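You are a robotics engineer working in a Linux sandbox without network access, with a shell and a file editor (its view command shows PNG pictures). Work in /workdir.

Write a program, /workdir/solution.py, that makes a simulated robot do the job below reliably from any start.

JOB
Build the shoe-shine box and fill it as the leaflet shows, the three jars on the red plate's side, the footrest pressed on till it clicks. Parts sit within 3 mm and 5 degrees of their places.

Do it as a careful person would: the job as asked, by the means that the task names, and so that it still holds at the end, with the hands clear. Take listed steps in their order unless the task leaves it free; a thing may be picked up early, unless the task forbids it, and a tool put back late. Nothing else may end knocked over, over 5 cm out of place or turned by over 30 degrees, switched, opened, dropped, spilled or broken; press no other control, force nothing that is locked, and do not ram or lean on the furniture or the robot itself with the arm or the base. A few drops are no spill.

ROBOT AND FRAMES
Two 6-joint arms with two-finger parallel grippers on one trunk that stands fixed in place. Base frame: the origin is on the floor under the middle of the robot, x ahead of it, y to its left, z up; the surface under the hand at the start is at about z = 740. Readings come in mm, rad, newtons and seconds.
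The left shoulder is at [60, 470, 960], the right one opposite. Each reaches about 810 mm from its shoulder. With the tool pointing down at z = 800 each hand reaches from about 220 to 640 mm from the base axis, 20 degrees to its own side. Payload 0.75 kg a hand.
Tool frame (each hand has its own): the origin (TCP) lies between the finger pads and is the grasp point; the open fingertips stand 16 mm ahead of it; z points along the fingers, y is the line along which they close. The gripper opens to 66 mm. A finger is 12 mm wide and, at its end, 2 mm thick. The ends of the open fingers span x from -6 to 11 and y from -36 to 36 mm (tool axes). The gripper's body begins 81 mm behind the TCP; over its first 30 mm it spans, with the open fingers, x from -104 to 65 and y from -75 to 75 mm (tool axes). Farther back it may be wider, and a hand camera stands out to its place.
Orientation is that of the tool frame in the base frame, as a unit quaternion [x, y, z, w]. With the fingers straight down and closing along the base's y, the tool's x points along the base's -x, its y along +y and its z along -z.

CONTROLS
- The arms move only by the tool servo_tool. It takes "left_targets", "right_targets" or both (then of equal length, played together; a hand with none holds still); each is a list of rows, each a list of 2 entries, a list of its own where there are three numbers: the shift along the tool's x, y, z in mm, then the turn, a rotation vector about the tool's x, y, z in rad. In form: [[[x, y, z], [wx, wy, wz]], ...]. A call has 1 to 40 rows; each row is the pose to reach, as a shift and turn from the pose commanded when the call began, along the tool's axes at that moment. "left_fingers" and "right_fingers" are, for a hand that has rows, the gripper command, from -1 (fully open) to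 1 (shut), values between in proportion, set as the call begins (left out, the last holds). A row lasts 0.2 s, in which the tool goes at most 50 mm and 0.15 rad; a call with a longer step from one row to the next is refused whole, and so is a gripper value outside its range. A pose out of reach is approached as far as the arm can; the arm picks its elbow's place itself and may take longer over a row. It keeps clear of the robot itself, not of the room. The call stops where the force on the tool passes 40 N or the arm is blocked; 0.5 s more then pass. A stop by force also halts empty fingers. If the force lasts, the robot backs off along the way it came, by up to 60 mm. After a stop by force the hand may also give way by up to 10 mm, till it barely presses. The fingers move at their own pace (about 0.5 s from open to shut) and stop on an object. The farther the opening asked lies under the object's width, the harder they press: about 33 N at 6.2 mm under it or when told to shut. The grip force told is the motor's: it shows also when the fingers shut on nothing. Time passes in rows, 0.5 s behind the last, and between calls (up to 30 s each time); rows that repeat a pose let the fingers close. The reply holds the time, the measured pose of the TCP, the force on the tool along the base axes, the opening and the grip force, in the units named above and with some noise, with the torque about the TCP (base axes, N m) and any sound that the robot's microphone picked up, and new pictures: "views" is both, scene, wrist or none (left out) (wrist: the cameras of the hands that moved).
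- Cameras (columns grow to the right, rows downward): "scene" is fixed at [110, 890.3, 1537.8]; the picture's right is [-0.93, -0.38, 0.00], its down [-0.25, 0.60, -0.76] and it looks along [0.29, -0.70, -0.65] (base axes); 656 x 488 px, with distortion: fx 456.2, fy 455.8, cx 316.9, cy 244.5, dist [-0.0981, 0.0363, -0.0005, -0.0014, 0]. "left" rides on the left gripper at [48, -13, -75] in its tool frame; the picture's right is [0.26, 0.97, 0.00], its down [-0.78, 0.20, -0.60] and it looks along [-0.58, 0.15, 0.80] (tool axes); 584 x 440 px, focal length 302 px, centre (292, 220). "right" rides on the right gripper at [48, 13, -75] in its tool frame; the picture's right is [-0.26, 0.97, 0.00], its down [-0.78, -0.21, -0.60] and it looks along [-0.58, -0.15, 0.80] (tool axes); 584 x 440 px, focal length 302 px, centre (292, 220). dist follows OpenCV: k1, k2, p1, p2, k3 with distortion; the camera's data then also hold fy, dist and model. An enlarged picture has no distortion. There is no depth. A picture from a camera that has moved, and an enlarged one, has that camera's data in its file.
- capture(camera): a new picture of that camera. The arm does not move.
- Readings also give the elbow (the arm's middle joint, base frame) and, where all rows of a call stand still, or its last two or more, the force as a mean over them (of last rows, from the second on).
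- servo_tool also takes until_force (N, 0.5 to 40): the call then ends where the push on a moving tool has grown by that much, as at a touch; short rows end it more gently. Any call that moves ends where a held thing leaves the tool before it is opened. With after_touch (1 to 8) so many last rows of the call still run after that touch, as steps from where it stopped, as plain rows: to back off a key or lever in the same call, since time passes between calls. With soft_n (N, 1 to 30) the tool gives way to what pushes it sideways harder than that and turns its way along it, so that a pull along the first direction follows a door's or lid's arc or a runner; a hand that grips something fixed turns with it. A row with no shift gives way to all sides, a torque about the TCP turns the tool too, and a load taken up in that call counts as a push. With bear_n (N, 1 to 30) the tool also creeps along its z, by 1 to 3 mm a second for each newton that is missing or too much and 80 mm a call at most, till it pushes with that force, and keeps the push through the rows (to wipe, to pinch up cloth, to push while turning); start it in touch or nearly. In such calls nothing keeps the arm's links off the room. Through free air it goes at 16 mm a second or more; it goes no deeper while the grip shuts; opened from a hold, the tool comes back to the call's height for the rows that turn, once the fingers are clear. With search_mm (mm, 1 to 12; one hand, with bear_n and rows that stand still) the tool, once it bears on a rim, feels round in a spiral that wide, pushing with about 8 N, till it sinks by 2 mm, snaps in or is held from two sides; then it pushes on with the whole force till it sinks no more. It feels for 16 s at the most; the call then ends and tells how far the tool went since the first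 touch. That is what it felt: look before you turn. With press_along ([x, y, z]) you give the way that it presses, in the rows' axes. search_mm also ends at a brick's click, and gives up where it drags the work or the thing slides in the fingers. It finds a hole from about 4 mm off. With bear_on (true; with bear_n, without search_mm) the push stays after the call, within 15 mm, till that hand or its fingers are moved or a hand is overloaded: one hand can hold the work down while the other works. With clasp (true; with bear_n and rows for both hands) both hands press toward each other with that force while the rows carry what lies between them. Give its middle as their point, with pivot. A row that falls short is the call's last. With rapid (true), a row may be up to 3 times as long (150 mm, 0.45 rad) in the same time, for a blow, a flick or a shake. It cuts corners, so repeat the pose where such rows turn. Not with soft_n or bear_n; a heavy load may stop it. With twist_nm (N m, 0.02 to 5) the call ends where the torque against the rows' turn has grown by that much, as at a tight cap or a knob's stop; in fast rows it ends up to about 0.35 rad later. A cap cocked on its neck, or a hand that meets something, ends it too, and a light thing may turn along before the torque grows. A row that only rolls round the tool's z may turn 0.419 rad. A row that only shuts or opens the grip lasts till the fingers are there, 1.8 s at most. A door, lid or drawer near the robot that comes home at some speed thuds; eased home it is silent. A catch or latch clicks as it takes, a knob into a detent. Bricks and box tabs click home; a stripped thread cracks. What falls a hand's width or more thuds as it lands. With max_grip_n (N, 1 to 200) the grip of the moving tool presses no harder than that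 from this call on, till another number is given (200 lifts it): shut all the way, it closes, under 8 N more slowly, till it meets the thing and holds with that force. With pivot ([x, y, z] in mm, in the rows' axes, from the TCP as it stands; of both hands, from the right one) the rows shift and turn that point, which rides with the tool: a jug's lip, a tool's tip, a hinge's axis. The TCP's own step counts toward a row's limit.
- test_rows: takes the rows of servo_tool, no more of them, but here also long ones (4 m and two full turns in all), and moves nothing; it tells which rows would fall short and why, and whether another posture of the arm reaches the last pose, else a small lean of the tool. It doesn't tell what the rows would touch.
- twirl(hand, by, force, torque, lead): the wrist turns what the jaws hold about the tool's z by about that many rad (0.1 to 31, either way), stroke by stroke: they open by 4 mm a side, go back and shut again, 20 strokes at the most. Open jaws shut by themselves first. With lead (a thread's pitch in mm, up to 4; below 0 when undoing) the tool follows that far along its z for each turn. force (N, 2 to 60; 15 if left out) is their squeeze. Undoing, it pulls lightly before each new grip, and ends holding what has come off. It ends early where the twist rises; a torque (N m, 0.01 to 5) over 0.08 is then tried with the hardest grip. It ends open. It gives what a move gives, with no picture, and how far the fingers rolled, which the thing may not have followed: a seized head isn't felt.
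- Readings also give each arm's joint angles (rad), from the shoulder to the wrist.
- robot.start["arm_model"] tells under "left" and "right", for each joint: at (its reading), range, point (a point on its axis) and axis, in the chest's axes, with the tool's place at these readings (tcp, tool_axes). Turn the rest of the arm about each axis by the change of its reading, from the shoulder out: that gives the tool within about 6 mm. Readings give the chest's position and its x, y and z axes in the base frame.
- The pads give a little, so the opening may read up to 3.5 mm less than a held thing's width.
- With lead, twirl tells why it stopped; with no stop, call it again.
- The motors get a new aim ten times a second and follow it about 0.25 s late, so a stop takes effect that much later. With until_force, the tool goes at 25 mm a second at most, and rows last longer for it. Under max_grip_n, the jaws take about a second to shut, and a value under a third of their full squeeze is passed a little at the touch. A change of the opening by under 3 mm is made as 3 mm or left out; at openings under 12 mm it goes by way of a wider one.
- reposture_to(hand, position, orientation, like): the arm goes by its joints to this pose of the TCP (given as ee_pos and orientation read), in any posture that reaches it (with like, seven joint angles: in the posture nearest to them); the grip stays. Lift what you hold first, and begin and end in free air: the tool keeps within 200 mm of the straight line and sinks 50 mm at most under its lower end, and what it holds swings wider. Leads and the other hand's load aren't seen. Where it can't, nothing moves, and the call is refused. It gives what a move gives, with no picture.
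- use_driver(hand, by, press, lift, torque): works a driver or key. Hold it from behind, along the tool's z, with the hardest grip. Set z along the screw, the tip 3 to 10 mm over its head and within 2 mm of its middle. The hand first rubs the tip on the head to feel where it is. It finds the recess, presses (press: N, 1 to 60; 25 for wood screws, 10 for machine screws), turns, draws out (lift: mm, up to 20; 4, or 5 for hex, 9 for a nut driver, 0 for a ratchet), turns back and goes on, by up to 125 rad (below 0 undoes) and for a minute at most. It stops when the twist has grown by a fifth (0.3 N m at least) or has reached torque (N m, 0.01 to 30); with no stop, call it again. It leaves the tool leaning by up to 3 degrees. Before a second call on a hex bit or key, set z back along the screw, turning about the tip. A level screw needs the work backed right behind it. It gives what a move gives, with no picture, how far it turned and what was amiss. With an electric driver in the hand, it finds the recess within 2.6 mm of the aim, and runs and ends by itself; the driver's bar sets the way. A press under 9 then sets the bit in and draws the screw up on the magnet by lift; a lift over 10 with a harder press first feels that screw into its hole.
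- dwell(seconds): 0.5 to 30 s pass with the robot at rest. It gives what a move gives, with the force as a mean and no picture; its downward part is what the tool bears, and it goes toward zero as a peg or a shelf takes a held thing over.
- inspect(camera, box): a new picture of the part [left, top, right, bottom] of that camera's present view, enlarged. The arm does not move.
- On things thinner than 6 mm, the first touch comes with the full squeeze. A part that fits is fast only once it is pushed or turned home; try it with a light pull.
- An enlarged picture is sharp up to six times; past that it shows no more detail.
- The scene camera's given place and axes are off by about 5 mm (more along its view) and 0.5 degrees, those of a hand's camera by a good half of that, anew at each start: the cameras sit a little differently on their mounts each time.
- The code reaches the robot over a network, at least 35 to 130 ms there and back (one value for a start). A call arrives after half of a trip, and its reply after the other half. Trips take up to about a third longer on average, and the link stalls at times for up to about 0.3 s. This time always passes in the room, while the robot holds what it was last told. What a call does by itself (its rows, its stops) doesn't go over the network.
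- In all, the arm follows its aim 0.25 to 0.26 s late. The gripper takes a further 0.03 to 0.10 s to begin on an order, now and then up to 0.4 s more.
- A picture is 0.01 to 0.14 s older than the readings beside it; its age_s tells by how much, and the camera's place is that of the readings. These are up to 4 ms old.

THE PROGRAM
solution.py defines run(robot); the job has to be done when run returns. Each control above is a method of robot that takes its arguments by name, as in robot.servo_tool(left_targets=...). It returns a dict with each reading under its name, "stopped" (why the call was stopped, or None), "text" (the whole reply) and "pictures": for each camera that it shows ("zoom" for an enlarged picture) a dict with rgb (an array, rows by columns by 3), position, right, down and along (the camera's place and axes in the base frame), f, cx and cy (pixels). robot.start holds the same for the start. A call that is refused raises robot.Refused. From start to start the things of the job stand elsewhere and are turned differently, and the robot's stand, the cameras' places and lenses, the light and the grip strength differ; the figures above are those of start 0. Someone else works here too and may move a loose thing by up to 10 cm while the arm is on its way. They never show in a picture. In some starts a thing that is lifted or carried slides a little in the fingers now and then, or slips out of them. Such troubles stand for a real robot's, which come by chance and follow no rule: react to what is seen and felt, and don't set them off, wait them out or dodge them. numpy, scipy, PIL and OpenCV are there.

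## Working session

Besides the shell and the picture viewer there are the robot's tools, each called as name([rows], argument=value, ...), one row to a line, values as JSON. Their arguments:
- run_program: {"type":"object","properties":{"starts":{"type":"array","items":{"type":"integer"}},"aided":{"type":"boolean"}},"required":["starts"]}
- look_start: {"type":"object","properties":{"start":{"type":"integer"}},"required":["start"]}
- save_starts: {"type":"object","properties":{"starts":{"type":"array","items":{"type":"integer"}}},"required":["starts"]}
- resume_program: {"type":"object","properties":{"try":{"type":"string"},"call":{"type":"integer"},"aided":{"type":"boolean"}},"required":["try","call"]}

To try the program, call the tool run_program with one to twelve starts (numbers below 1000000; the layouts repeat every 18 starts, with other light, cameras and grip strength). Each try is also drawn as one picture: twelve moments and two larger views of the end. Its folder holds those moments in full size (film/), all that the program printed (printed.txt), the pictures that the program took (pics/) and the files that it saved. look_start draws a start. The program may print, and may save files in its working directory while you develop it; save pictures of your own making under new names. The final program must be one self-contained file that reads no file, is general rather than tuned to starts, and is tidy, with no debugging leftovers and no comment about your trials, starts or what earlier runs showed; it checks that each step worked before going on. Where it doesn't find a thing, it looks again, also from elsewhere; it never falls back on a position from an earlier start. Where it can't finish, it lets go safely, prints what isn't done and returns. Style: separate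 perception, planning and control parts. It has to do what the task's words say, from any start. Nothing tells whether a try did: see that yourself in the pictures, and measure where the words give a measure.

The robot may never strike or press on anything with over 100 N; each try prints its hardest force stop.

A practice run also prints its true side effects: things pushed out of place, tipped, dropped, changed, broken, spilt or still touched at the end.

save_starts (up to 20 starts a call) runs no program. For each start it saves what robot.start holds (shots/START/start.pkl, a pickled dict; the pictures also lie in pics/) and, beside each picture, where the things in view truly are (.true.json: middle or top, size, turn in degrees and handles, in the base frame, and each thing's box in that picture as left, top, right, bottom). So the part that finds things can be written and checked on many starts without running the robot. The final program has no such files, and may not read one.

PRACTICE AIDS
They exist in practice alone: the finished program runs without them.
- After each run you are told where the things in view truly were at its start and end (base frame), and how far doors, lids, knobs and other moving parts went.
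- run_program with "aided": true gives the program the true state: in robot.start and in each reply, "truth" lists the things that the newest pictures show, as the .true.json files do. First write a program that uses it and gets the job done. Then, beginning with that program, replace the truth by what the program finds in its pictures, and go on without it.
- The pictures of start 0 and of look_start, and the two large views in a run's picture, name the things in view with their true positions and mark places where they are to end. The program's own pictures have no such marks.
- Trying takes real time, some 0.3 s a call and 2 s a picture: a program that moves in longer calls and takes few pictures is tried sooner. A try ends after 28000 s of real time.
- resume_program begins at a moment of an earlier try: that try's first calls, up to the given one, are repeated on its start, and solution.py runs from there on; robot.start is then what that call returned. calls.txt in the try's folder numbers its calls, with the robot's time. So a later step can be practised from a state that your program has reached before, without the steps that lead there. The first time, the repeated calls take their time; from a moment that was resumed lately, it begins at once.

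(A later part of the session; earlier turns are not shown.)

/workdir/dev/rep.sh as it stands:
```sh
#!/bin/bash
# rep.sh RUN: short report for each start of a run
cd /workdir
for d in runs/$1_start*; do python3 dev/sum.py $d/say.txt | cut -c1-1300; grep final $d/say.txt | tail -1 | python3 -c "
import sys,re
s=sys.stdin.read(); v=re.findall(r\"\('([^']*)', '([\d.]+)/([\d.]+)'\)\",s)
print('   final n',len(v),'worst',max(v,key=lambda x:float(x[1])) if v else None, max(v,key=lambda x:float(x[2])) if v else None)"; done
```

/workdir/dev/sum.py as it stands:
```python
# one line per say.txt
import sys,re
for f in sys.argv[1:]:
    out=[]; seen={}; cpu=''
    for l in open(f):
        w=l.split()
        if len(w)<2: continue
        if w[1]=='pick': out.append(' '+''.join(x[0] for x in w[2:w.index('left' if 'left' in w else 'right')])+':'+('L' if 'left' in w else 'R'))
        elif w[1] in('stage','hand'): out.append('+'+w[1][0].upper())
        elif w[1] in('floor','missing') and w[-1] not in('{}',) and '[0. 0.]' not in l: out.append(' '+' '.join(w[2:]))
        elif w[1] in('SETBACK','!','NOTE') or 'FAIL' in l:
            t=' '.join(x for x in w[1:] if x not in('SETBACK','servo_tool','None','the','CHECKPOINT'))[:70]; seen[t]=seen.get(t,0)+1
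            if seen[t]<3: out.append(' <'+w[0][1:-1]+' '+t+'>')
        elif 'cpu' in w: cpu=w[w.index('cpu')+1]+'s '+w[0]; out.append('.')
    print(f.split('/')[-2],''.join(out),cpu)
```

run_program(starts=[118,121,122,123,124,125,126,127,128,129,130,131])

```text
start 118: the program ran to its end; ended at 3156 s after 1630 calls; force stops 0; side effects: wj filter tipped; wj filter was pushed out of place; picture: runs/038_start118/film.png
truly, at the start (base frame, mm): box floor middle [501.0, -3.0, 750.0], turned -88.0 degrees; long green panel middle [435.0, 389.0, 769.0], turned -6.0 degrees; short green panel middle [427.0, 309.0, 769.0], turned -6.0 degrees; slotted divider middle [418.0, 230.0, 769.0], turned -6.0 degrees; brown rail middle [289.0, 135.0, 746.0], turned -169.0 degrees; long green panel middle [431.0, 349.0, 769.0], turned -6.0 degrees; short green panel middle [422.0, 269.0, 769.0], turned -6.0 degrees; slotted divider middle [414.0, 190.0, 769.0], turned -6.0 degrees; brown rail middle [274.0, -95.0, 746.0], turned -1.0 degrees; handle board middle [439.0, 429.0, 813.0], turned -6.0 degrees; corner post middle [732.0, -473.0, 775.0], turned 27.0 degrees; corner post middle [505.0, -206.0, 775.0], turned 84.0 degrees; corner post middle [350.0, -27.0, 775.0], turned 160.0 degrees; corner post middle [337.0, -139.0, 775.0], turned 103.0 degrees; black cream jar middle [553.0, -505.0, 771.0], turned 50.0 degrees; brown cream jar middle [517.0, -422.0, 771.0], turned 73.0 degrees
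truly, at the end (base frame, mm): box floor middle [463.0, -23.0, 750.0], turned -86.0 degrees; long green panel middle [542.0, -18.0, 783.0], turned 94.0 degrees; short green panel middle [471.0, -148.0, 783.0], turned 4.0 degrees; slotted divider middle [465.0, -64.0, 783.0], turned 4.0 degrees; brown rail middle [455.0, 101.0, 812.0], turned -86.0 degrees; long green panel middle [385.0, -28.0, 783.0], turned -86.0 degrees; short green panel middle [455.0, 101.0, 783.0], turned -177.0 degrees; slotted divider middle [460.0, 16.0, 783.0], turned -176.0 degrees; brown rail middle [471.0, -148.0, 812.0], turned 93.0 degrees; handle board middle [463.0, -24.0, 828.0], turned 94.0 degrees; corner post middle [533.0, 107.0, 783.0], turned -175.0 degrees; corner post middle [549.0, -143.0, 783.0], turned 94.0 degrees; corner post middle [377.0, 97.0, 783.0], turned -87.0 degrees; corner post middle [393.0, -153.0, 783.0], turned 4.0 degrees; black cream jar middle [420.0, 54.0, 791.0], turned 174.0 degrees; brown cream jar middle [425.0, -25.0, 791.0], turned 122.0 degrees
Stopped: there is no way to take the white jar
Not done: white jar, footrest, the footrest's click.

start 121: the program ran to its end; ended at 2533 s after 1403 calls; force stops 0; side effects: none; picture: runs/038_start121/film.png
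truly, at the start (base frame, mm): box floor middle [455.0, 30.0, 750.0], turned -90.0 degrees; long green panel middle [449.0, 447.0, 769.0], turned -1.0 degrees; short green panel middle [448.0, 367.0, 769.0], turned -1.0 degrees; slotted divider middle [447.0, 287.0, 769.0], turned -1.0 degrees; brown rail middle [300.0, 201.0, 746.0], turned -16.0 degrees; long green panel middle [448.0, 407.0, 769.0], turned -1.0 degrees; short green panel middle [447.0, 327.0, 769.0], turned -1.0 degrees; slotted divider middle [447.0, 247.0, 769.0], turned -1.0 degrees; brown rail middle [297.0, -15.0, 746.0], turned 6.0 degrees; handle board middle [449.0, 487.0, 813.0], turned -1.0 degrees; corner post middle [451.0, -154.0, 754.0], turned 126.0 degrees; corner post middle [716.0, -309.0, 775.0], turned -90.0 degrees; corner post middle [582.0, -372.0, 775.0], turned -122.0 degrees; corner post middle [571.0, -474.0, 775.0], turned 66.0 degrees; black cream jar middle [484.0, -434.0, 771.0], turned 85.0 degrees; brown cream jar middle [568.0, -222.0, 771.0], turned -73.0 degrees
truly, at the end (base frame, mm): box floor middle [455.0, 30.0, 750.0], turned -90.0 degrees; long green panel middle [534.0, 30.0, 783.0], turned 90.0 degrees; short green panel middle [456.0, 155.0, 783.0], turned 180.0 degrees; slotted divider middle [456.0, -10.0, 783.0], turned 180.0 degrees; brown rail middle [456.0, -95.0, 812.0], turned -90.0 degrees; long green panel middle [377.0, 31.0, 783.0], turned -90.0 degrees; short green panel middle [456.0, -95.0, 783.0], turned 0.0 degrees; slotted divider middle [456.0, 70.0, 783.0], turned 0.0 degrees; brown rail middle [456.0, 155.0, 812.0], turned 90.0 degrees; handle board middle [456.0, 30.0, 827.0], turned -90.0 degrees; corner post middle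 [534.0, 155.0, 783.0], turned 180.0 degrees; corner post middle [378.0, 155.0, 783.0], turned -90.0 degrees; corner post middle [377.0, -95.0, 783.0], turned 0.0 degrees; corner post middle [533.0, -95.0, 783.0], turned 90.0 degrees; black cream jar middle [417.0, 109.0, 791.0], turned 11.0 degrees; brown cream jar middle [418.0, 30.0, 791.0], turned -14.0 degrees
The box is built and filled.

start 122: the program ran to its end; ended at 2538 s after 1327 calls; force stops 0; side effects: none; picture: runs/038_start122/film.png
truly, at the start (base frame, mm): box floor middle [500.0, 12.0, 750.0], turned -84.0 degrees; long green panel middle [488.0, 421.0, 769.0], turned 0.0 degrees; short green panel middle [488.0, 341.0, 769.0], turned 0.0 degrees; slotted divider middle [488.0, 261.0, 769.0], turned 0.0 degrees; brown rail middle [329.0, 205.0, 746.0], turned 0.0 degrees; long green panel middle [488.0, 381.0, 769.0], turned 0.0 degrees; short green panel middle [488.0, 301.0, 769.0], turned 0.0 degrees; slotted divider middle [488.0, 221.0, 769.0], turned 0.0 degrees; brown rail middle [329.0, -69.0, 746.0], turned -1.0 degrees; handle board middle [488.0, 461.0, 813.0], turned 0.0 degrees; corner post middle [535.0, -331.0, 775.0], turned -66.0 degrees; corner post middle [650.0, -260.0, 775.0], turned 157.0 degrees; corner post middle [668.0, -348.0, 775.0], turned -74.0 degrees; corner post middle [383.0, -182.0, 775.0], turned 144.0 degrees; black cream jar middle [545.0, -479.0, 771.0], turned 157.0 degrees; brown cream jar middle [705.0, -171.0, 771.0], turned -173.0 degrees
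truly, at the end (base frame, mm): box floor middle [479.0, 25.0, 750.0], turned -84.0 degrees; long green panel middle [557.0, 33.0, 783.0], turned 96.0 degrees; short green panel middle [493.0, -100.0, 783.0], turned 6.0 degrees; slotted divider middle [475.0, 65.0, 783.0], turned 6.0 degrees; brown rail middle [465.0, 148.0, 812.0], turned 96.0 degrees; long green panel middle [402.0, 16.0, 783.0], turned -84.0 degrees; short green panel middle [466.0, 149.0, 783.0], turned -174.0 degrees; slotted divider middle [484.0, -15.0, 783.0], turned 6.0 degrees; brown rail middle [494.0, -99.0, 812.0], turned -84.0 degrees; handle board middle [480.0, 25.0, 827.0], turned -84.0 degrees; corner post middle [416.0, -108.0, 783.0], turned 6.0 degrees; corner post middle [571.0, -91.0, 783.0], turned 96.0 degrees; corner post middle [543.0, 157.0, 783.0], turned -174.0 degrees; corner post middle [388.0, 140.0, 783.0], turned -83.0 degrees; black cream jar middle [431.0, 99.0, 791.0], turned 119.0 degrees; brown cream jar middle [440.0, 20.0, 791.0], turned 180.0 degrees
The box is built and filled.

start 123: the program ran to its end; ended at 1761 s after 976 calls; force stops 0; side effects: none; picture: runs/038_start123/film.png
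truly, at the start (base frame, mm): box floor middle [446.0, -17.0, 750.0], turned -96.0 degrees; long green panel middle [469.0, 391.0, 769.0], turned 9.0 degrees; short green panel middle [482.0, 312.0, 769.0], turned 9.0 degrees; slotted divider middle [494.0, 233.0, 769.0], turned 9.0 degrees; brown rail middle [284.0, 113.0, 746.0], turned 1.0 degrees; long green panel middle [476.0, 352.0, 769.0], turned 9.0 degrees; short green panel middle [488.0, 272.0, 769.0], turned 9.0 degrees; slotted divider middle [500.0, 193.0, 769.0], turned 9.0 degrees; brown rail middle [285.0, -142.0, 746.0], turned -2.0 degrees; handle board middle [463.0, 431.0, 813.0], turned 9.0 degrees; corner post middle [537.0, -489.0, 775.0], turned 30.0 degrees; corner post middle [601.0, 36.0, 775.0], turned 121.0 degrees; corner post middle [601.0, -129.0, 775.0], turned 7.0 degrees; corner post middle [453.0, -494.0, 775.0], turned 23.0 degrees; black cream jar middle [672.0, -301.0, 771.0], turned 100.0 degrees; brown cream jar middle [613.0, -503.0, 771.0], turned -57.0 degrees
truly, at the end (base frame, mm): box floor middle [447.0, -17.0, 750.0], turned -96.0 degrees; long green panel middle [525.0, -26.0, 783.0], turned 84.0 degrees; short green panel middle [433.0, -142.0, 783.0], turned -6.0 degrees; slotted divider middle [451.0, 22.0, 783.0], turned -6.0 degrees; brown rail middle [460.0, 107.0, 812.0], turned -96.0 degrees; long green panel middle [369.0, -10.0, 783.0], turned -96.0 degrees; short green panel middle [460.0, 107.0, 783.0], turned 174.0 degrees; slotted divider middle [442.0, -58.0, 783.0], turned -6.0 degrees; brown rail middle [434.0, -142.0, 812.0], turned 84.0 degrees; handle board middle [447.0, -19.0, 827.0], turned -96.0 degrees; corner post middle [356.0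, -134.0, 783.0], turned -6.0 degrees; corner post middle [538.0, 99.0, 783.0], turned 174.0 degrees; corner post middle [382.0, 115.0, 783.0], turned -96.0 degrees; corner post middle [512.0, -150.0, 783.0], turned 84.0 degrees; black cream jar middle [417.0, 67.0, 791.0], turned 140.0 degrees; brown cream jar middle [407.0, -14.0, 791.0], turned -108.0 degrees
The box is built and filled.

start 124: the program ran to its end; ended at 2986 s after 1443 calls; force stops 0; side effects: wj rail1 is still touched; picture: runs/038_start124/film.png
truly, at the start (base frame, mm): box floor middle [509.0, 70.0, 750.0], turned -93.0 degrees; long green panel middle [459.0, 484.0, 769.0], turned 0.0 degrees; short green panel middle [459.0, 404.0, 769.0], turned 0.0 degrees; slotted divider middle [459.0, 324.0, 769.0], turned 0.0 degrees; brown rail middle [292.0, 322.0, 746.0], turned -12.0 degrees; long green panel middle [459.0, 444.0, 769.0], turned 0.0 degrees; short green panel middle [459.0, 364.0, 769.0], turned 0.0 degrees; slotted divider middle [459.0, 284.0, 769.0], turned 0.0 degrees; brown rail middle [304.0, 110.0, 746.0], turned 18.0 degrees; handle board middle [459.0, 524.0, 813.0], turned 0.0 degrees; corner post middle [477.0, -163.0, 775.0], turned -164.0 degrees; corner post middle [486.0, -317.0, 754.0], turned -74.0 degrees; corner post middle [306.0, -29.0, 775.0], turned -10.0 degrees; corner post middle [501.0, -235.0, 775.0], turned 58.0 degrees; black cream jar middle [690.0, -137.0, 771.0], turned 23.0 degrees; brown cream jar middle [582.0, -216.0, 771.0], turned 89.0 degrees
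truly, at the end (base frame, mm): box floor middle [313.0, -27.0, 750.0], turned -79.0 degrees; long green panel middle [390.0, -12.0, 783.0], turned 101.0 degrees; short green panel middle [290.0, 97.0, 783.0], turned -170.0 degrees; slotted divider middle [306.0, 13.0, 783.0], turned -169.0 degrees; brown rail middle [290.0, 96.0, 812.0], turned 100.0 degrees; long green panel middle [236.0, -40.0, 783.0], turned -79.0 degrees; short green panel middle [336.0, -149.0, 783.0], turned 11.0 degrees; slotted divider middle [321.0, -66.0, 783.0], turned -169.0 degrees; handle board middle [313.0, -26.0, 827.0], turned -79.0 degrees; corner post middle [213.0, 82.0, 783.0], turned -79.0 degrees; corner post middle [367.0, 111.0, 783.0], turned -169.0 degrees; corner post middle [259.0, -164.0, 783.0], turned 11.0 degrees; corner post middle [413.0, -135.0, 783.0], turned 100.0 degrees; black cream jar middle [690.0, -137.0, 771.0], turned 23.0 degrees; brown cream jar middle [582.0, -216.0, 771.0], turned 89.0 degrees; white cream jar middle [493.0, -397.0, 771.0], turned -79.0 degrees
Stopped: the rail is not where it was
Not done: rail, brown jar, black jar, white jar, brush, bottle, can, footrest, the footrest's click.

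start 125: the program ran to its end; ended at 2122 s after 1166 calls; force stops 0; side effects: none; picture: runs/038_start125/film.png
truly, at the start (base frame, mm): box floor middle [455.0, 80.0, 750.0], turned -90.0 degrees; long green panel middle [448.0, 487.0, 769.0], turned 3.0 degrees; short green panel middle [452.0, 407.0, 769.0], turned 3.0 degrees; slotted divider middle [456.0, 327.0, 769.0], turned 3.0 degrees; brown rail middle [289.0, 232.0, 746.0], turned -8.0 degrees; long green panel middle [450.0, 447.0, 769.0], turned 3.0 degrees; short green panel middle [454.0, 367.0, 769.0], turned 3.0 degrees; slotted divider middle [458.0, 287.0, 769.0], turned 3.0 degrees; brown rail middle [287.0, -29.0, 746.0], turned 0.0 degrees; handle board middle [446.0, 527.0, 813.0], turned 3.0 degrees; corner post middle [635.0, -155.0, 775.0], turned -103.0 degrees; corner post middle [565.0, -280.0, 775.0], turned 42.0 degrees; corner post middle [546.0, -356.0, 775.0], turned -65.0 degrees; corner post middle [574.0, -108.0, 775.0], turned -107.0 degrees; black cream jar middle [475.0, -326.0, 771.0], turned -27.0 degrees; brown cream jar middle [662.0, -69.0, 771.0], turned 178.0 degrees
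truly, at the end (base frame, mm): box floor middle [455.0, 80.0, 750.0], turned -90.0 degrees; long green panel middle [377.0, 80.0, 783.0], turned -90.0 degrees; short green panel middle [456.0, -45.0, 783.0], turned 0.0 degrees; slotted divider middle [455.0, 120.0, 783.0], turned -180.0 degrees; brown rail middle [456.0, -45.0, 812.0], turned -90.0 degrees; long green panel middle [534.0, 80.0, 783.0], turned 90.0 degrees; short green panel middle [455.0, 205.0, 783.0], turned 180.0 degrees; slotted divider middle [456.0, 40.0, 783.0], turned -180.0 degrees; brown rail middle [456.0, 205.0, 812.0], turned -90.0 degrees; handle board middle [456.0, 79.0, 827.0], turned 90.0 degrees; corner post middle [377.0, -45.0, 783.0], turned 0.0 degrees; corner post middle [377.0, 205.0, 783.0], turned -90.0 degrees; black cream jar middle [417.0, 160.0, 791.0], turned 48.0 degrees; brown cream jar middle [417.0, 79.0, 791.0], turned -166.0 degrees; white cream jar middle [416.0, 1.0, 791.0], turned -142.0 degrees; blue cleaner bottle middle [495.0, 160.0, 811.0], turned 106.0 degrees
The box is built and filled.

start 126: the program ran to its end; ended at 2114 s after 1148 calls; force stops 0; side effects: none; picture: runs/038_start126/film.png
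truly, at the start (base frame, mm): box floor middle [455.0, 80.0, 750.0], turned -90.0 degrees; long green panel middle [453.0, 513.0, 769.0], turned -1.0 degrees; short green panel middle [452.0, 433.0, 769.0], turned -1.0 degrees; slotted divider middle [451.0, 353.0, 769.0], turned -1.0 degrees; brown rail middle [289.0, 216.0, 746.0], turned 172.0 degrees; long green panel middle [453.0, 473.0, 769.0], turned -1.0 degrees; short green panel middle [452.0, 393.0, 769.0], turned -1.0 degrees; slotted divider middle [451.0, 313.0, 769.0], turned -1.0 degrees; brown rail middle [282.0, -2.0, 746.0], turned -5.0 degrees; handle board middle [454.0, 553.0, 813.0], turned -1.0 degrees; corner post middle [591.0, 57.0, 775.0], turned 10.0 degrees; corner post middle [570.0, -273.0, 775.0], turned 147.0 degrees; corner post middle [470.0, -202.0, 775.0], turned 153.0 degrees; corner post middle [450.0, -129.0, 775.0], turned -76.0 degrees; black cream jar middle [704.0, -305.0, 771.0], turned 19.0 degrees; brown cream jar middle [667.0, -149.0, 771.0], turned 7.0 degrees
truly, at the end (base frame, mm): box floor middle [455.0, 80.0, 750.0], turned -90.0 degrees; long green panel middle [377.0, 80.0, 783.0], turned -90.0 degrees; short green panel middle [456.0, -45.0, 783.0], turned 0.0 degrees; slotted divider middle [455.0, 40.0, 783.0], turned -180.0 degrees; brown rail middle [456.0, -45.0, 812.0], turned 90.0 degrees; long green panel middle [533.0, 81.0, 783.0], turned 90.0 degrees; short green panel middle [454.0, 206.0, 783.0], turned -180.0 degrees; slotted divider middle [455.0, 120.0, 783.0], turned -180.0 degrees; brown rail middle [455.0, 205.0, 812.0], turned -90.0 degrees; handle board middle [455.0, 80.0, 827.0], turned 90.0 degrees; corner post middle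 [533.0, 206.0, 783.0], turned -180.0 degrees; corner post middle [377.0, 205.0, 783.0], turned -90.0 degrees; black cream jar middle [415.0, 160.0, 791.0], turned 79.0 degrees; brown cream jar middle [415.0, 79.0, 791.0], turned -7.0 degrees; white cream jar middle [418.0, 1.0, 791.0], turned -117.0 degrees; blue cleaner bottle middle [493.0, 160.0, 811.0], turned -13.0 degrees
The box is built and filled.

start 127: the program ran to its end; ended at 2614 s after 1350 calls; force stops 0; side effects: none; picture: runs/038_start127/film.png
truly, at the start (base frame, mm): box floor middle [505.0, 80.0, 750.0], turned -90.0 degrees; long green panel middle [512.0, 484.0, 769.0], turned 5.0 degrees; short green panel middle [519.0, 405.0, 769.0], turned 5.0 degrees; slotted divider middle [526.0, 325.0, 769.0], turned 5.0 degrees; brown rail middle [349.0, 306.0, 746.0], turned -167.0 degrees; long green panel middle [515.0, 445.0, 769.0], turned 5.0 degrees; short green panel middle [522.0, 365.0, 769.0], turned 5.0 degrees; slotted divider middle [529.0, 285.0, 769.0], turned 5.0 degrees; brown rail middle [349.0, -68.0, 746.0], turned -12.0 degrees; handle board middle [509.0, 524.0, 813.0], turned 5.0 degrees; corner post middle [606.0, -107.0, 775.0], turned -23.0 degrees; corner post middle [522.0, -116.0, 775.0], turned -98.0 degrees; corner post middle [445.0, -270.0, 780.0], turned -90.0 degrees; corner post middle [659.0, -426.0, 775.0], turned -122.0 degrees; black cream jar middle [551.0, -428.0, 771.0], turned -22.0 degrees; brown cream jar middle [667.0, -200.0, 771.0], turned 93.0 degrees
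truly, at the end (base frame, mm): box floor middle [506.0, 80.0, 750.0], turned -90.0 degrees; long green panel middle [585.0, 80.0, 783.0], turned 90.0 degrees; short green panel middle [508.0, 206.0, 783.0], turned 180.0 degrees; slotted divider middle [507.0, 121.0, 783.0], turned 0.0 degrees; brown rail middle [508.0, 205.0, 812.0], turned 90.0 degrees; long green panel middle [428.0, 81.0, 783.0], turned -91.0 degrees; short green panel middle [505.0, -44.0, 783.0], turned -1.0 degrees; slotted divider middle [506.0, 41.0, 783.0], turned 0.0 degrees; brown rail middle [506.0, -44.0, 812.0], turned -91.0 degrees; handle board middle [506.0, 80.0, 827.0], turned -91.0 degrees; corner post middle [430.0, 206.0, 783.0], turned -90.0 degrees; corner post middle [430.0, -91.0, 760.0], turned -1.0 degrees; corner post middle [586.0, 205.0, 783.0], turned 180.0 degrees; black cream jar middle [468.0, 161.0, 791.0], turned 42.0 degrees; brown cream jar middle [467.0, 81.0, 791.0], turned 77.0 degrees; white cream jar middle [466.0, 1.0, 791.0], turned -155.0 degrees
The box is built and filled.

start 128: the program ran to its end; ended at 2023 s after 1103 calls; force stops 0; side effects: none; picture: runs/038_start128/film.png
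truly, at the start (base frame, mm): box floor middle [480.0, 93.0, 750.0], turned -93.0 degrees; long green panel middle [525.0, 488.0, 769.0], turned -15.0 degrees; short green panel middle [505.0, 411.0, 769.0], turned -15.0 degrees; slotted divider middle [485.0, 334.0, 769.0], turned -15.0 degrees; brown rail middle [335.0, 298.0, 746.0], turned 2.0 degrees; long green panel middle [515.0, 450.0, 769.0], turned -15.0 degrees; short green panel middle [495.0, 372.0, 769.0], turned -15.0 degrees; slotted divider middle [474.0, 295.0, 769.0], turned -15.0 degrees; brown rail middle [313.0, 60.0, 746.0], turned 15.0 degrees; handle board middle [535.0, 527.0, 813.0], turned -15.0 degrees; corner post middle [497.0, -364.0, 775.0], turned -169.0 degrees; corner post middle [460.0, -194.0, 775.0], turned 106.0 degrees; corner post middle [644.0, -103.0, 775.0], turned 132.0 degrees; corner post middle [645.0, -204.0, 775.0], turned 106.0 degrees; black cream jar middle [590.0, -337.0, 771.0], turned -139.0 degrees; brown cream jar middle [467.0, -105.0, 771.0], turned 152.0 degrees
truly, at the end (base frame, mm): box floor middle [481.0, 93.0, 750.0], turned -92.0 degrees; long green panel middle [560.0, 90.0, 783.0], turned 88.0 degrees; short green panel middle [477.0, -33.0, 783.0], turned -2.0 degrees; slotted divider middle [480.0, 52.0, 783.0], turned 178.0 degrees; brown rail middle [477.0, -33.0, 812.0], turned -92.0 degrees; long green panel middle [403.0, 96.0, 783.0], turned -92.0 degrees; short green panel middle [487.0, 217.0, 783.0], turned 178.0 degrees; slotted divider middle [484.0, 132.0, 783.0], turned 178.0 degrees; brown rail middle [487.0, 217.0, 812.0], turned 88.0 degrees; handle board middle [482.0, 92.0, 827.0], turned -92.0 degrees; corner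 post middle [398.0, -29.0, 783.0], turned -2.0 degrees; corner post middle [554.0, -36.0, 783.0], turned 88.0 degrees; corner post middle [409.0, 220.0, 783.0], turned -92.0 degrees; corner post middle [565.0, 214.0, 783.0], turned 178.0 degrees; black cream jar middle [445.0, 174.0, 791.0], turned -23.0 degrees; brown cream jar middle [442.0, 94.0, 791.0], turned -166.0 degrees
The box is built and filled.

start 129: the program ran to its end; ended at 1951 s after 986 calls; force stops 0; side effects: none; picture: runs/038_start129/film.png
truly, at the start (base frame, mm): box floor middle [459.0, 94.0, 750.0], turned -93.0 degrees; long green panel middle [533.0, 483.0, 769.0], turned -5.0 degrees; short green panel middle [526.0, 403.0, 769.0], turned -5.0 degrees; slotted divider middle [519.0, 323.0, 769.0], turned -5.0 degrees; brown rail middle [290.0, 249.0, 746.0], turned 7.0 degrees; long green panel middle [530.0, 443.0, 769.0], turned -5.0 degrees; short green panel middle [523.0, 363.0, 769.0], turned -5.0 degrees; slotted divider middle [516.0, 283.0, 769.0], turned -5.0 degrees; brown rail middle [279.0, -32.0, 746.0], turned -3.0 degrees; handle board middle [537.0, 522.0, 813.0], turned -5.0 degrees; corner post middle [528.0, -214.0, 775.0], turned 62.0 degrees; corner post middle [732.0, -292.0, 775.0], turned -57.0 degrees; corner post middle [396.0, -400.0, 775.0], turned -3.0 degrees; corner post middle [665.0, -217.0, 775.0], turned -39.0 degrees; black cream jar middle [482.0, -393.0, 771.0], turned 9.0 degrees; brown cream jar middle [530.0, -134.0, 771.0], turned 136.0 degrees
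truly, at the end (base frame, mm): box floor middle [459.0, 94.0, 750.0], turned -93.0 degrees; long green panel middle [538.0, 89.0, 783.0], turned 87.0 degrees; short green panel middle [466.0, 218.0, 783.0], turned 177.0 degrees; slotted divider middle [461.0, 133.0, 783.0], turned 177.0 degrees; brown rail middle [452.0, -32.0, 812.0], turned -93.0 degrees; long green panel middle [381.0, 98.0, 783.0], turned -93.0 degrees; short green panel middle [452.0, -32.0, 783.0], turned -3.0 degrees; slotted divider middle [456.0, 53.0, 783.0], turned -3.0 degrees; brown rail middle [467.0, 218.0, 812.0], turned 87.0 degrees; handle board middle [459.0, 92.0, 827.0], turned -93.0 degrees; corner post middle [530.0, -36.0, 783.0], turned 87.0 degrees; corner post middle [544.0, 214.0, 783.0], turned 177.0 degrees; corner post middle [374.0, -27.0, 783.0], turned -3.0 degrees; corner post middle [388.0, 222.0, 783.0], turned -93.0 degrees; black cream jar middle [424.0, 175.0, 791.0], turned 126.0 degrees; brown cream jar middle [421.0, 96.0, 791.0], turned -168.0 degrees
The box is built and filled.

start 130: the program ran to its end; ended at 1942 s after 1103 calls; force stops 0; side effects: none; picture: runs/038_start130/film.png
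truly, at the start (base frame, mm): box floor middle [494.0, -16.0, 750.0], turned -80.0 degrees; long green panel middle [533.0, 394.0, 769.0], turned -11.0 degrees; short green panel middle [519.0, 315.0, 769.0], turned -11.0 degrees; slotted divider middle [504.0, 237.0, 769.0], turned -11.0 degrees; brown rail middle [316.0, 98.0, 746.0], turned 16.0 degrees; long green panel middle [526.0, 355.0, 769.0], turned -11.0 degrees; short green panel middle [511.0, 276.0, 769.0], turned -11.0 degrees; slotted divider middle [497.0, 197.0, 769.0], turned -11.0 degrees; brown rail middle [323.0, -128.0, 746.0], turned 6.0 degrees; handle board middle [541.0, 433.0, 813.0], turned -11.0 degrees; corner post middle [487.0, -337.0, 775.0], turned 109.0 degrees; corner post middle [409.0, -490.0, 775.0], turned 145.0 degrees; corner post middle [455.0, -261.0, 775.0], turned -2.0 degrees; corner post middle [635.0, -515.0, 775.0], turned -22.0 degrees; black cream jar middle [512.0, -399.0, 771.0], turned -89.0 degrees; brown cream jar middle [516.0, -261.0, 771.0], turned 107.0 degrees
truly, at the end (base frame, mm): box floor middle [475.0, -42.0, 750.0], turned -86.0 degrees; long green panel middle [553.0, -37.0, 783.0], turned 94.0 degrees; short green panel middle [466.0, 82.0, 783.0], turned -176.0 degrees; slotted divider middle [472.0, -3.0, 783.0], turned 4.0 degrees; brown rail middle [467.0, 82.0, 812.0], turned -86.0 degrees; long green panel middle [397.0, -48.0, 783.0], turned -86.0 degrees; short green panel middle [484.0, -167.0, 783.0], turned 4.0 degrees; slotted divider middle [478.0, -83.0, 783.0], turned -176.0 degrees; brown rail middle [484.0, -167.0, 812.0], turned -86.0 degrees; handle board middle [475.0, -43.0, 827.0], turned -86.0 degrees; corner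 post middle [406.0, -172.0, 783.0], turned 4.0 degrees; corner post middle [562.0, -162.0, 783.0], turned 95.0 degrees; corner post middle [544.0, 88.0, 783.0], turned -176.0 degrees; black cream jar middle [433.0, 33.0, 791.0], turned -160.0 degrees; brown cream jar middle [436.0, -46.0, 791.0], turned -86.0 degrees; white cream jar middle [443.0, -125.0, 791.0], turned 71.0 degrees
The box is built and filled.

start 131: the program ran to its end; ended at 1781 s after 966 calls; force stops 0; side effects: none; picture: runs/038_start131/film.png
truly, at the start (base frame, mm): box floor middle [476.0, 136.0, 750.0], turned -88.0 degrees; long green panel middle [487.0, 530.0, 769.0], turned 0.0 degrees; short green panel middle [487.0, 450.0, 769.0], turned 0.0 degrees; slotted divider middle [487.0, 370.0, 769.0], turned 0.0 degrees; brown rail middle [308.0, 358.0, 746.0], turned -19.0 degrees; long green panel middle [487.0, 490.0, 769.0], turned 0.0 degrees; short green panel middle [487.0, 410.0, 769.0], turned 0.0 degrees; slotted divider middle [487.0, 330.0, 769.0], turned 0.0 degrees; brown rail middle [321.0, 97.0, 746.0], turned 9.0 degrees; handle board middle [486.0, 570.0, 813.0], turned 0.0 degrees; corner post middle [571.0, -307.0, 775.0], turned 168.0 degrees; corner post middle [451.0, -234.0, 775.0], turned -87.0 degrees; corner post middle [455.0, -66.0, 775.0], turned -47.0 degrees; corner post middle [590.0, -379.0, 775.0], turned -58.0 degrees; black cream jar middle [770.0, -304.0, 771.0], turned -119.0 degrees; brown cream jar middle [639.0, -145.0, 771.0], turned 168.0 degrees
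truly, at the end (base frame, mm): box floor middle [476.0, 136.0, 750.0], turned -88.0 degrees; long green panel middle [555.0, 140.0, 783.0], turned 92.0 degrees; short green panel middle [471.0, 261.0, 783.0], turned -178.0 degrees; slotted divider middle [478.0, 96.0, 783.0], turned -178.0 degrees; brown rail middle [481.0, 11.0, 812.0], turned -87.0 degrees; long green panel middle [398.0, 133.0, 783.0], turned -88.0 degrees; short green panel middle [481.0, 11.0, 783.0], turned 3.0 degrees; slotted divider middle [475.0, 176.0, 783.0], turned 2.0 degrees; brown rail middle [472.0, 260.0, 812.0], turned -88.0 degrees; handle board middle [476.0, 137.0, 827.0], turned -88.0 degrees; corner post middle [559.0, 15.0, 783.0], turned 92.0 degrees; corner post middle [549.0, 264.0, 783.0], turned -178.0 degrees; corner post middle [393.0, 257.0, 783.0], turned -87.0 degrees; corner post middle [403.0, 8.0, 783.0], turned 3.0 degrees; black cream jar middle [435.0, 216.0, 791.0], turned -57.0 degrees; brown cream jar middle [437.0, 134.0, 791.0], turned 154.0 degrees
The box is built and filled.
```

```bash
cd /workdir && dev/rep.sh 038 | cut -c1-1100
```

```text
038_start118  {'white jar': 1} move [-38.11 -22. ] 1 cp:R. cp:R. cp:R+S cp:L. cp:R+S cp:L. lp:L. lp:L+S lp:L. sp:L. sp:L+S sp:R. d:L. d:L+S d:R. hb:L. r:R <801 rail has moved> r:L. r:R <843 rail is not where it was> r:R. bj:R. bj:R. wj:L. b:R. b:R. c:R. <1097 there is no way to take white jar> <1097 NOTE shove white jar> <1109 white jar is not where it was> <1173 there is no way to take white jar> <1629 FAIL Setback('there is no way to take white jar') t=3140> 383s [1075]
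   final n 18 worst ('brush', '1.3', '0.0') ('corne', '0.6', '0.8')
038_start121  cp:R. cp:R. cp:R+S cp:L. cp:R+S cp:L <315 corner post does not go in> <341 corner post has slid in fingers>+S cp:L. lp:L. lp:L+S lp:L+S lp:L+S lp:L+S lp:L+S lp:L+S lp:L+S lp:L+S lp:L. sp:L. sp:L+S sp:R. d:L <854 divider does not sit right> d:L. d:L. hb:L. r:L. r:R. bj:R. bj:R. wj:R. b:R+S b:L. b:R+S b:L. c:R. f:R. <1382 ! {'heard': 'snap'}> 458s [1373]
   final n 20 worst ('can', '2.1', '0.0') ('corne', '0.3', '0.9')
038_start122  move [-21.65 12.5 ] 1 cp:R. cp:R. cp:R+S cp:L. cp:R+S cp:L. lp:L. lp:L+S lp:L. sp:L. sp:L+S sp:R <532 ! stopped in row 8 (right hand): held thing left tool; commanded pose > <533 short panel is not where it was> sp:R. d:L. d:L. hb:L. r:R. r:L. bj:R <831 ! stopped in row 7 (right hand): held thing left tool; commanded pose > <832 black jar is not where it was> bj:R. wj:R <885 white jar is not where it was> wj:R <903 ! stopped in row 6 (right hand): held thing left tool; commanded pose > <904 white jar is not where it was> wj:R. <940 NOTE aside can> bj:R. b:R+S b:L. b:R+S b:L <1121 bottle does not sit right> b:L. c:R <1186 can does not sit right> c:R <1215 can does not sit right> c:R. f:R. <1303 ! {'left hand out of reach, approached as far as arm can': 'row 1 (row> <1307 ! {'heard': 'snap'}> 608s [1298]
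   final n 20 worst ('black', '1.5', '0.0') ('short', '0.6', '0.9')
038_start123  cp:R. cp:R. cp:L. cp:R+S cp:L. lp:L. lp:L+S lp:R. sp:L. sp:L+S sp:R. d:L. d:L. hb:L. r:R. r:L. bj:R. bj:R. wj:R. b:R. b:R+S b:L. c:R. f:R. <953 ! {'heard': 'snap'}> 281s [942]
   final n 20 worst ('brown', '1.3', '0.0') ('corne', '1.0', '0.5')
038_start124  move [-38.11 22. ] 1 <64 ! stopped in row 8 (left hand): held thing left tool; commanded pose i> <65 rail is not where it was> move [-38.11 22. ] 1 <116 box floor is not where it was> cp:R. cp:R. cp:R+S cp:L. cp:R+S cp:L. lp:L <368 ! {'heard': 'thud, thud'}> <369 long panel has slid in fingers>+S <374 box floor is not where it was>+S lp:L. lp:L <441 long panel is not where it was> lp:L <499 long panel is not where it was> lp:L. sp:L. sp:L+S sp:R. d:L. <704 there is no way to take divider> d:L <708 divider is not where it was> d:L. hb:L. r:L. <893 there is no way to take rail> <893 NOTE shove rail> <902 rail is not where it was> r:R r:R <1100 there is no way to take rail> <1164 NOTE shove rail> r:R r:R r:R <1442 FAIL Lost('the rail is not where it was') t=2982> 651s [893]
   final n 0 worst None None
038_start125  cp:R <122 corner post does not go in>. cp:R. cp:R+S cp:L. cp:R+S cp:L. lp:L. lp:L+S lp:L. sp:L. sp:L+S sp:R. d:L. d:L. hb:L. r:L. r:L. bj:R. bj:R. wj:R. b:R+S b:L. b:R+S b:L <980 bottle is not where it was> b:L. c:R. f:R. <1144 ! {'heard': 'snap'}> 351s [1135]
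   final n 20 worst ('can', '1.5', '0.0') ('corne', '0.6', '0.7')
038_start126  cp:R+S cp:L. cp:R <200 corner post does not go in>. cp:R. cp:L+S cp:L. lp:L. lp:L+S lp:L. sp:L. sp:L+S sp:R. d:L. d:L. hb:L. r:L. r:L. bj:R <810 brown jar does not sit right> bj:L. bj:R. wj:R. b:R+S b:L. b:R+S b:L. c:R <1017 ! stopped in row 8 (right hand): held thing left tool; commanded pose > <1018 can is not where it was> c:R. f:R. <1128 ! {'heard': 'snap'}> 362s [1118]
   final n 20 worst ('brown', '1.5', '0.1') ('short', '0.6', '0.8')
038_start127  cp:R. cp:R+S cp:L. cp:R+S cp:L. cp:R+S cp:R <265 corner post cannot be made out in hand> <278 corner post cannot be made out in hand> cp:R+S cp:R. lp:L <443 long panel does not go in> <475 long panel has slid in fingers>+S lp:L. lp:L+S lp:L+S lp:L. sp:L. sp:L+S sp:R. d:L. d:L. hb:L. r:R. r:L. bj:R. bj:R+S bj:L. wj:R. b:R+S b:L <1098 brush has slid in fingers>+S b:L. b:L <1179 bottle does not sit right> b:L. c:R <1218 ! stopped in row 8 (right hand): held thing left tool; commanded pose > <1219 can is not where it was> c:R. f:R. <1330 ! {'heard': 'snap'}> 463s [1320]
   final n 20 worst ('brush', '2.0', '0.1') ('corne', '0.5', '0.8')
038_start128  cp:R. cp:R. cp:R+S cp:L. cp:R+S cp:L. lp:L. lp:L+S lp:L. sp:L. sp:L+S sp:R. d:L. d:L. hb:L. r:L. r:L. bj:R. bj:R+S bj:L <820 black jar does not sit right> bj:L. wj:R. b:R+S b:L. b:R+S b:L. c:R. f:R. <1083 ! {'heard': 'snap'}> 349s [1075]
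   final n 20 worst ('bottl', '1.6', '0.1') ('corne', '0.2', '1.1')
038_start129  cp:R. cp:R. cp:R+S cp:L. cp:R+S cp:L. lp:L. lp:L+S lp:L. sp:L. sp:L. d:L. d:L. hb:L. r:L. r:L. bj:R. bj:R+S bj:L. wj:R. b:R+S b:L. b:R+S b:L. c:R. f:R. <966 ! {'heard': 'snap'}> 358s [957]
   final n 20 worst ('corne', '1.3', '0.2') ('corne', '0.4', '0.9')
038_start130  move [-21.65 12.5 ] 1 cp:R. cp:R. cp:R. cp:R+S cp:L. lp:L. lp:L+S lp:L. sp:L. sp:L+S sp:R <534 short panel does not sit right> <534 NOTE shove short panel> <542 short panel is not where it was>. d:L. d:L+S d:R. hb:L <716 handle board cannot be brought over its place>+S hb:R. r:R. r:L. bj:R. bj:R. wj:R. b:R. b:R. c:R. f:R. <1081 ! {'heard': 'snap'}> 426s [1071]
   final n 20 worst ('bottl', '1.7', '0.1') ('short', '0.7', '0.8')
038_start131  cp:R. cp:L. cp:R. cp:R+S cp:L. lp:L. lp:L+S lp:L. sp:L. sp:L. d:L. d:L. hb:L. r:L. r:L. bj:R. bj:R+S bj:L. wj:R <703 white jar is not where it was> wj:R. b:R+S b:L. b:L. c:R. f:L. <943 ! {'heard': 'snap'}> 320s [931]
   final n 20 worst ('black', '1.3', '0.0') ('corne', '0.3', '0.9')
```

View /workdir/runs/038_start127/film.png

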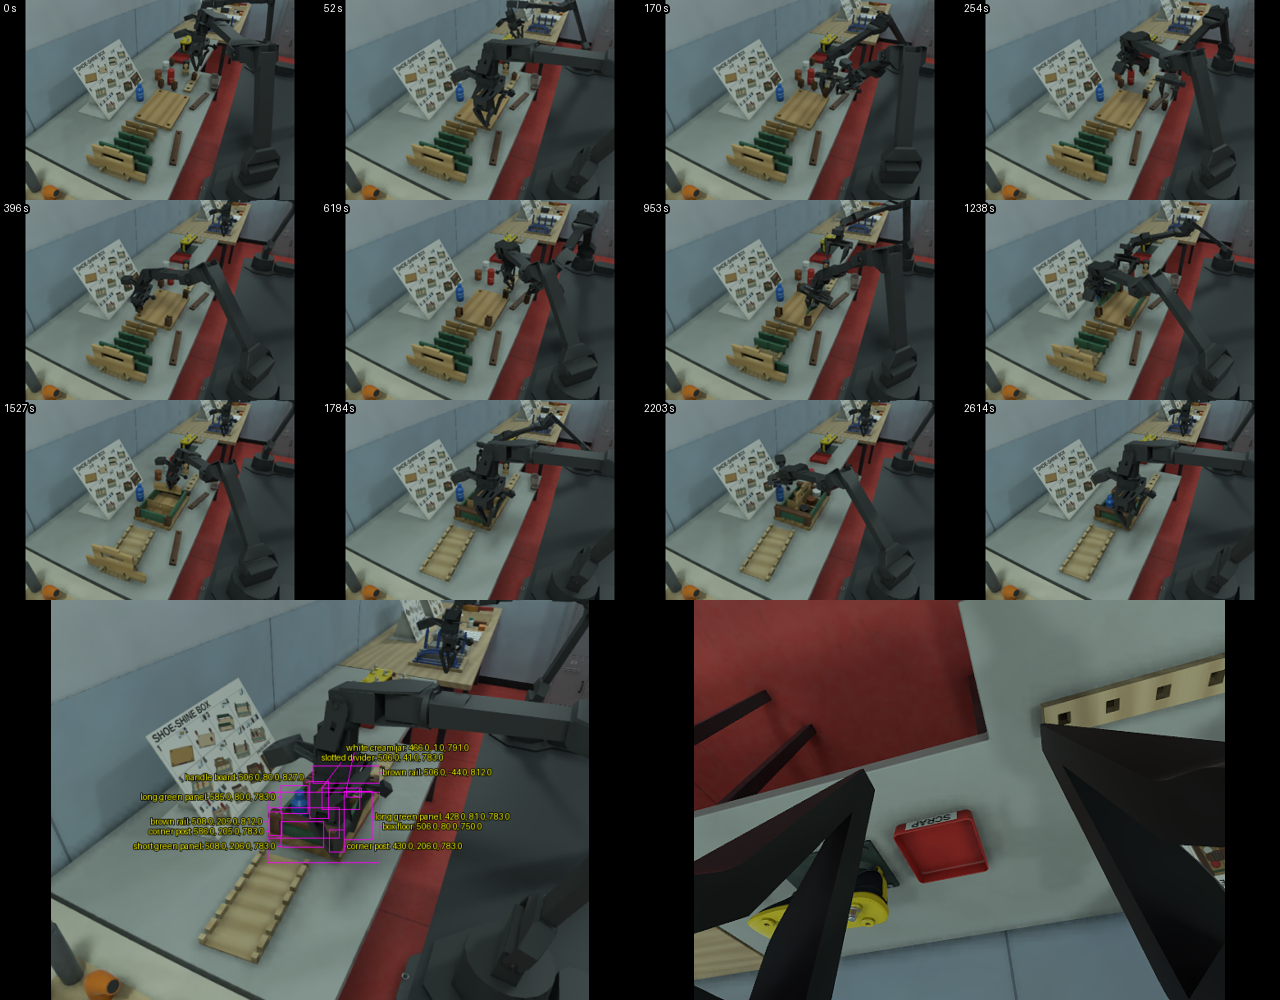

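```bash
cd /workdir && grep -n -E "CHECKPOINT|SETBACK|pick|left " runs/038_start127/say.txt | head -50 | cut -c1-220; ls runs/038_start127 | grep -E "^p13" | tail -14; ls runs/038_start127 | grep -v -E "^p[0-9]|^ck"
```

```text
1:[25] calibrate left True 0 0.75
4:[51] CHECKPOINT surveyed t=96
6:[51] pick corner post right [ 0.    0.   24.   -2.08 -2.08 -0.27]
16:[92] left True 1.4 mm 0.4 deg
17:[92] CHECKPOINT corner post[ 0.2 -0.   0.1 -0.2 -0.1 -0.2] cpu 85 t=195
18:[92] pick corner post right [ 0.    0.   24.   -2.08  2.08  0.27]
20:[116] pick corner post left [ 0.    0.   24.    0.    3.14  0.  ]
27:[149] left True 1.6 mm 0.4 deg
28:[149] CHECKPOINT corner post[-0.   0.2  0.2  0.1  0.   0.3] cpu 109 t=307
29:[149] pick corner post right [ 0.    0.   24.   -3.11 -0.    0.41]
31:[177] pick corner post left [ 0.    0.   24.   -3.11 -0.    0.41]
38:[211] left True 0.8 mm 0.5 deg
39:[211] CHECKPOINT corner post[-0.1 -0.1  0.1  0.4 -0.1  0. ] cpu 125 t=420
40:[211] pick corner post right [ 0.    0.   36.   -1.93 -1.93 -0.52]
42:[239] pick corner post right [-3.25  7.84 63.54  2.32 -1.55  0.62]
44:[265] SETBACK the corner post cannot be made out in the hand
46:[278] SETBACK the corner post cannot be made out in the hand
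48:[291] SETBACK the corner post cannot be made out in the hand
50:[335] pick corner post right [-0.    8.   21.35  1.21 -1.21  1.21]
52:[364] pick corner post right [ 0.    6.74 49.24  1.76  1.76 -0.73]
59:[397] left True 1.4 mm 0.2 deg
60:[397] CHECKPOINT corner post[-0.1 -0.   0.   0.1 -0.   0.1] cpu 196 t=835
61:[397] pick long panel left [-92.     0.    33.     0.     3.01   0.  ]
76:[443] SETBACK the long panel does not go in
87:[475] SETBACK the long panel has slid in the fingers
89:[497] pick long panel left [ 0.    0.   33.    3.14  0.    0.  ]
103:[542] left True 0.7 mm 0.2 deg
104:[542] CHECKPOINT long panel[-0.2 -0.1  0.  -0.   0.   0. ] cpu 232 t=1079
105:[542] pick long panel left [-106.      0.     33.      0.      3.01    0.  ]
107:[568] pick long panel left [ 0.    0.   33.    0.    3.14  0.  ]
109:[595] pick long panel left [75.    0.   33.   -0.   -2.88 -0.  ]
123:[641] left True 0.8 mm 0.9 deg
124:[641] CHECKPOINT long panel[ 0.3 -0.2 -0.1 -0.4 -0.  -0. ] cpu 255 t=1263
125:[641] pick short panel left [18.    0.   33.    0.    3.14  0.  ]
139:[683] left True 1.4 mm 0.2 deg
140:[683] CHECKPOINT short panel[-0.3 -0.2 -0.  -0.  -0.   0. ] cpu 258 t=1328
141:[683] pick short panel left [18.    0.   33.    0.    3.14  0.  ]
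143:[707] pick short panel right [-33.     0.    33.     0.     2.88   0.  ]
157:[748] left True 1.4 mm 0.7 deg
158:[748] CHECKPOINT short panel[ 0.1  0.3 -0.1 -0.  -0.  -0.1] cpu 273 t=1444
159:[748] pick divider left [-20.     0.    33.    -0.     2.88  -0.  ]
175:[791] left True 1.5 mm 0.4 deg
176:[791] CHECKPOINT divider[ 0.5 -0.2 -0.   0.1 -0.   0.1] cpu 277 t=1502
177:[791] pick divider left [-20.     0.    33.    -0.     2.88  -0.  ]
191:[840] left True 1.3 mm 0.7 deg
192:[840] CHECKPOINT divider[ 0.3 -0.1  0.   0.3 -0.  -0. ] cpu 282 t=1574
193:[840] pick handle board left [  0.     0.   120.    -0.     2.88  -0.  ]
207:[886] left True 0.4 mm 0.2 deg
208:[886] CHECKPOINT handle board[-0.2  0.1  0.   0.1 -0.   0. ] cpu 287 t=1647
209:[886] pick rail right [-31.64   0.    19.23   3.11  -0.     0.41]
p1303_zoom.png
p1306_zoom.png
p1308_left.png
p1316_left.png
p1320_left.png
p1323_left.png
p1334_left.png
p1336_left.png
p1338_left.png
p1340_left.png
p1343_right.png
p1345_right.png
p1347_right.png
p1349_right.png
calls.txt
cases.pkl
edges.pkl
film
film.png
log.jsonl
pics
printed.txt
say.txt
search1240.pkl
search1289.pkl
search1349.pkl
search335.pkl
see.txt
solution.py
```

```bash
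cd /workdir && python3 - <<'EOF'
import cv2,numpy as np
d='runs/038_start127/'
ims=[cv2.imread(d+f) for f in ['p1334_left.png','p1340_left.png','p1343_right.png','p1345_right.png','p1347_right.png','p1349_right.png']]
ims=[(255*(i/255.)**.7).astype(np.uint8) for i in ims]
cv2.imwrite('dev/v/a.png',np.vstack([np.hstack(ims[:3]),np.hstack(ims[3:])]))
EOF
sed -n 40,60p runs/038_start127/say.txt | cut -c1-250; tail -3 runs/038_start127/say.txt | cut -c1-700
```

```text
[211] pick corner post right [ 0.    0.   36.   -1.93 -1.93 -0.52]
[224] stage
[239] pick corner post right [-3.25  7.84 63.54  2.32 -1.55  0.62]
[254] place
[265] SETBACK the corner post cannot be made out in the hand
[266] place
[278] SETBACK the corner post cannot be made out in the hand
[279] place
[291] SETBACK the corner post cannot be made out in the hand
[335] searched {} [('corner post', array([295.11,  10.48, 753.51,   1.12,   1.33,   1.33]))]
[335] pick corner post right [-0.    8.   21.35  1.21 -1.21  1.21]
[348] stage
[364] pick corner post right [ 0.    6.74 49.24  1.76  1.76 -0.73]
[375] place
[386]    hover 1 [ 0.3 -0.1 -0.1  0.3 -0.  -0.1] aside [0. 0. 0. 0.] lean [0. 0. 0. 0.]
[388]    at [-0.7  0.4  3.7 -0.7  0.4  3.6]
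[389] corner post [-0.8  0.   3.2 -0.8  0.   3.1] [ -8.1 -11.3   3.2] hand [  29.8   -0.4   39.3 -100.4 -100.8   41.5]
[392]    at [ 0.4 -1.3 -0.1  0.4 -1.2 -0.1]
[393] corner post [-0.7 -0.4 -0.1 -0.7 -0.3 -0.1] [ -9.3 -12.6   5.4] hand [  30.    -0.5   39.3 -100.3 -100.6   41.7]
[397] left True 1.4 mm 0.2 deg
[397] CHECKPOINT corner post[-0.1 -0.   0.   0.1 -0.   0.1] cpu 196 t=835
[1330] push 8 [-7.1  3.5  8.5] [-0.06  1.29 -0.19] left [0.68 0.74 0.9  0.11 1.3  2.75]
[1349] searched {} [('can', array([540.51,   2.97, 759.89,  -0.  ,   0.  ,  -1.57]))]
[1349] final [('corne', '0.5/0.8'), ('corne', '0.0/0.0'), ('corne', '0.7/0.6'), ('corne', '0.6/0.1'), ('long ', '1.3/0.1'), ('long ', '0.8/0.5'), ('short', '0.7/0.0'), ('short', '0.7/0.7'), ('divid', '0.5/0.2'), ('divid', '0.7/0.2'), ('handl', '0.3/0.3'), ('rail', '0.8/0.4'), ('rail', '0.6/0.2'), ('brown', '1.0/0.1'), ('black', '0.4/0.0'), ('white', '0.7/0.0'), ('brush', '2.0/0.1'), ('bottl', '0.8/0.0'), ('can', '1.1/0.0'), ('footr', '0.7/0.3')]
```

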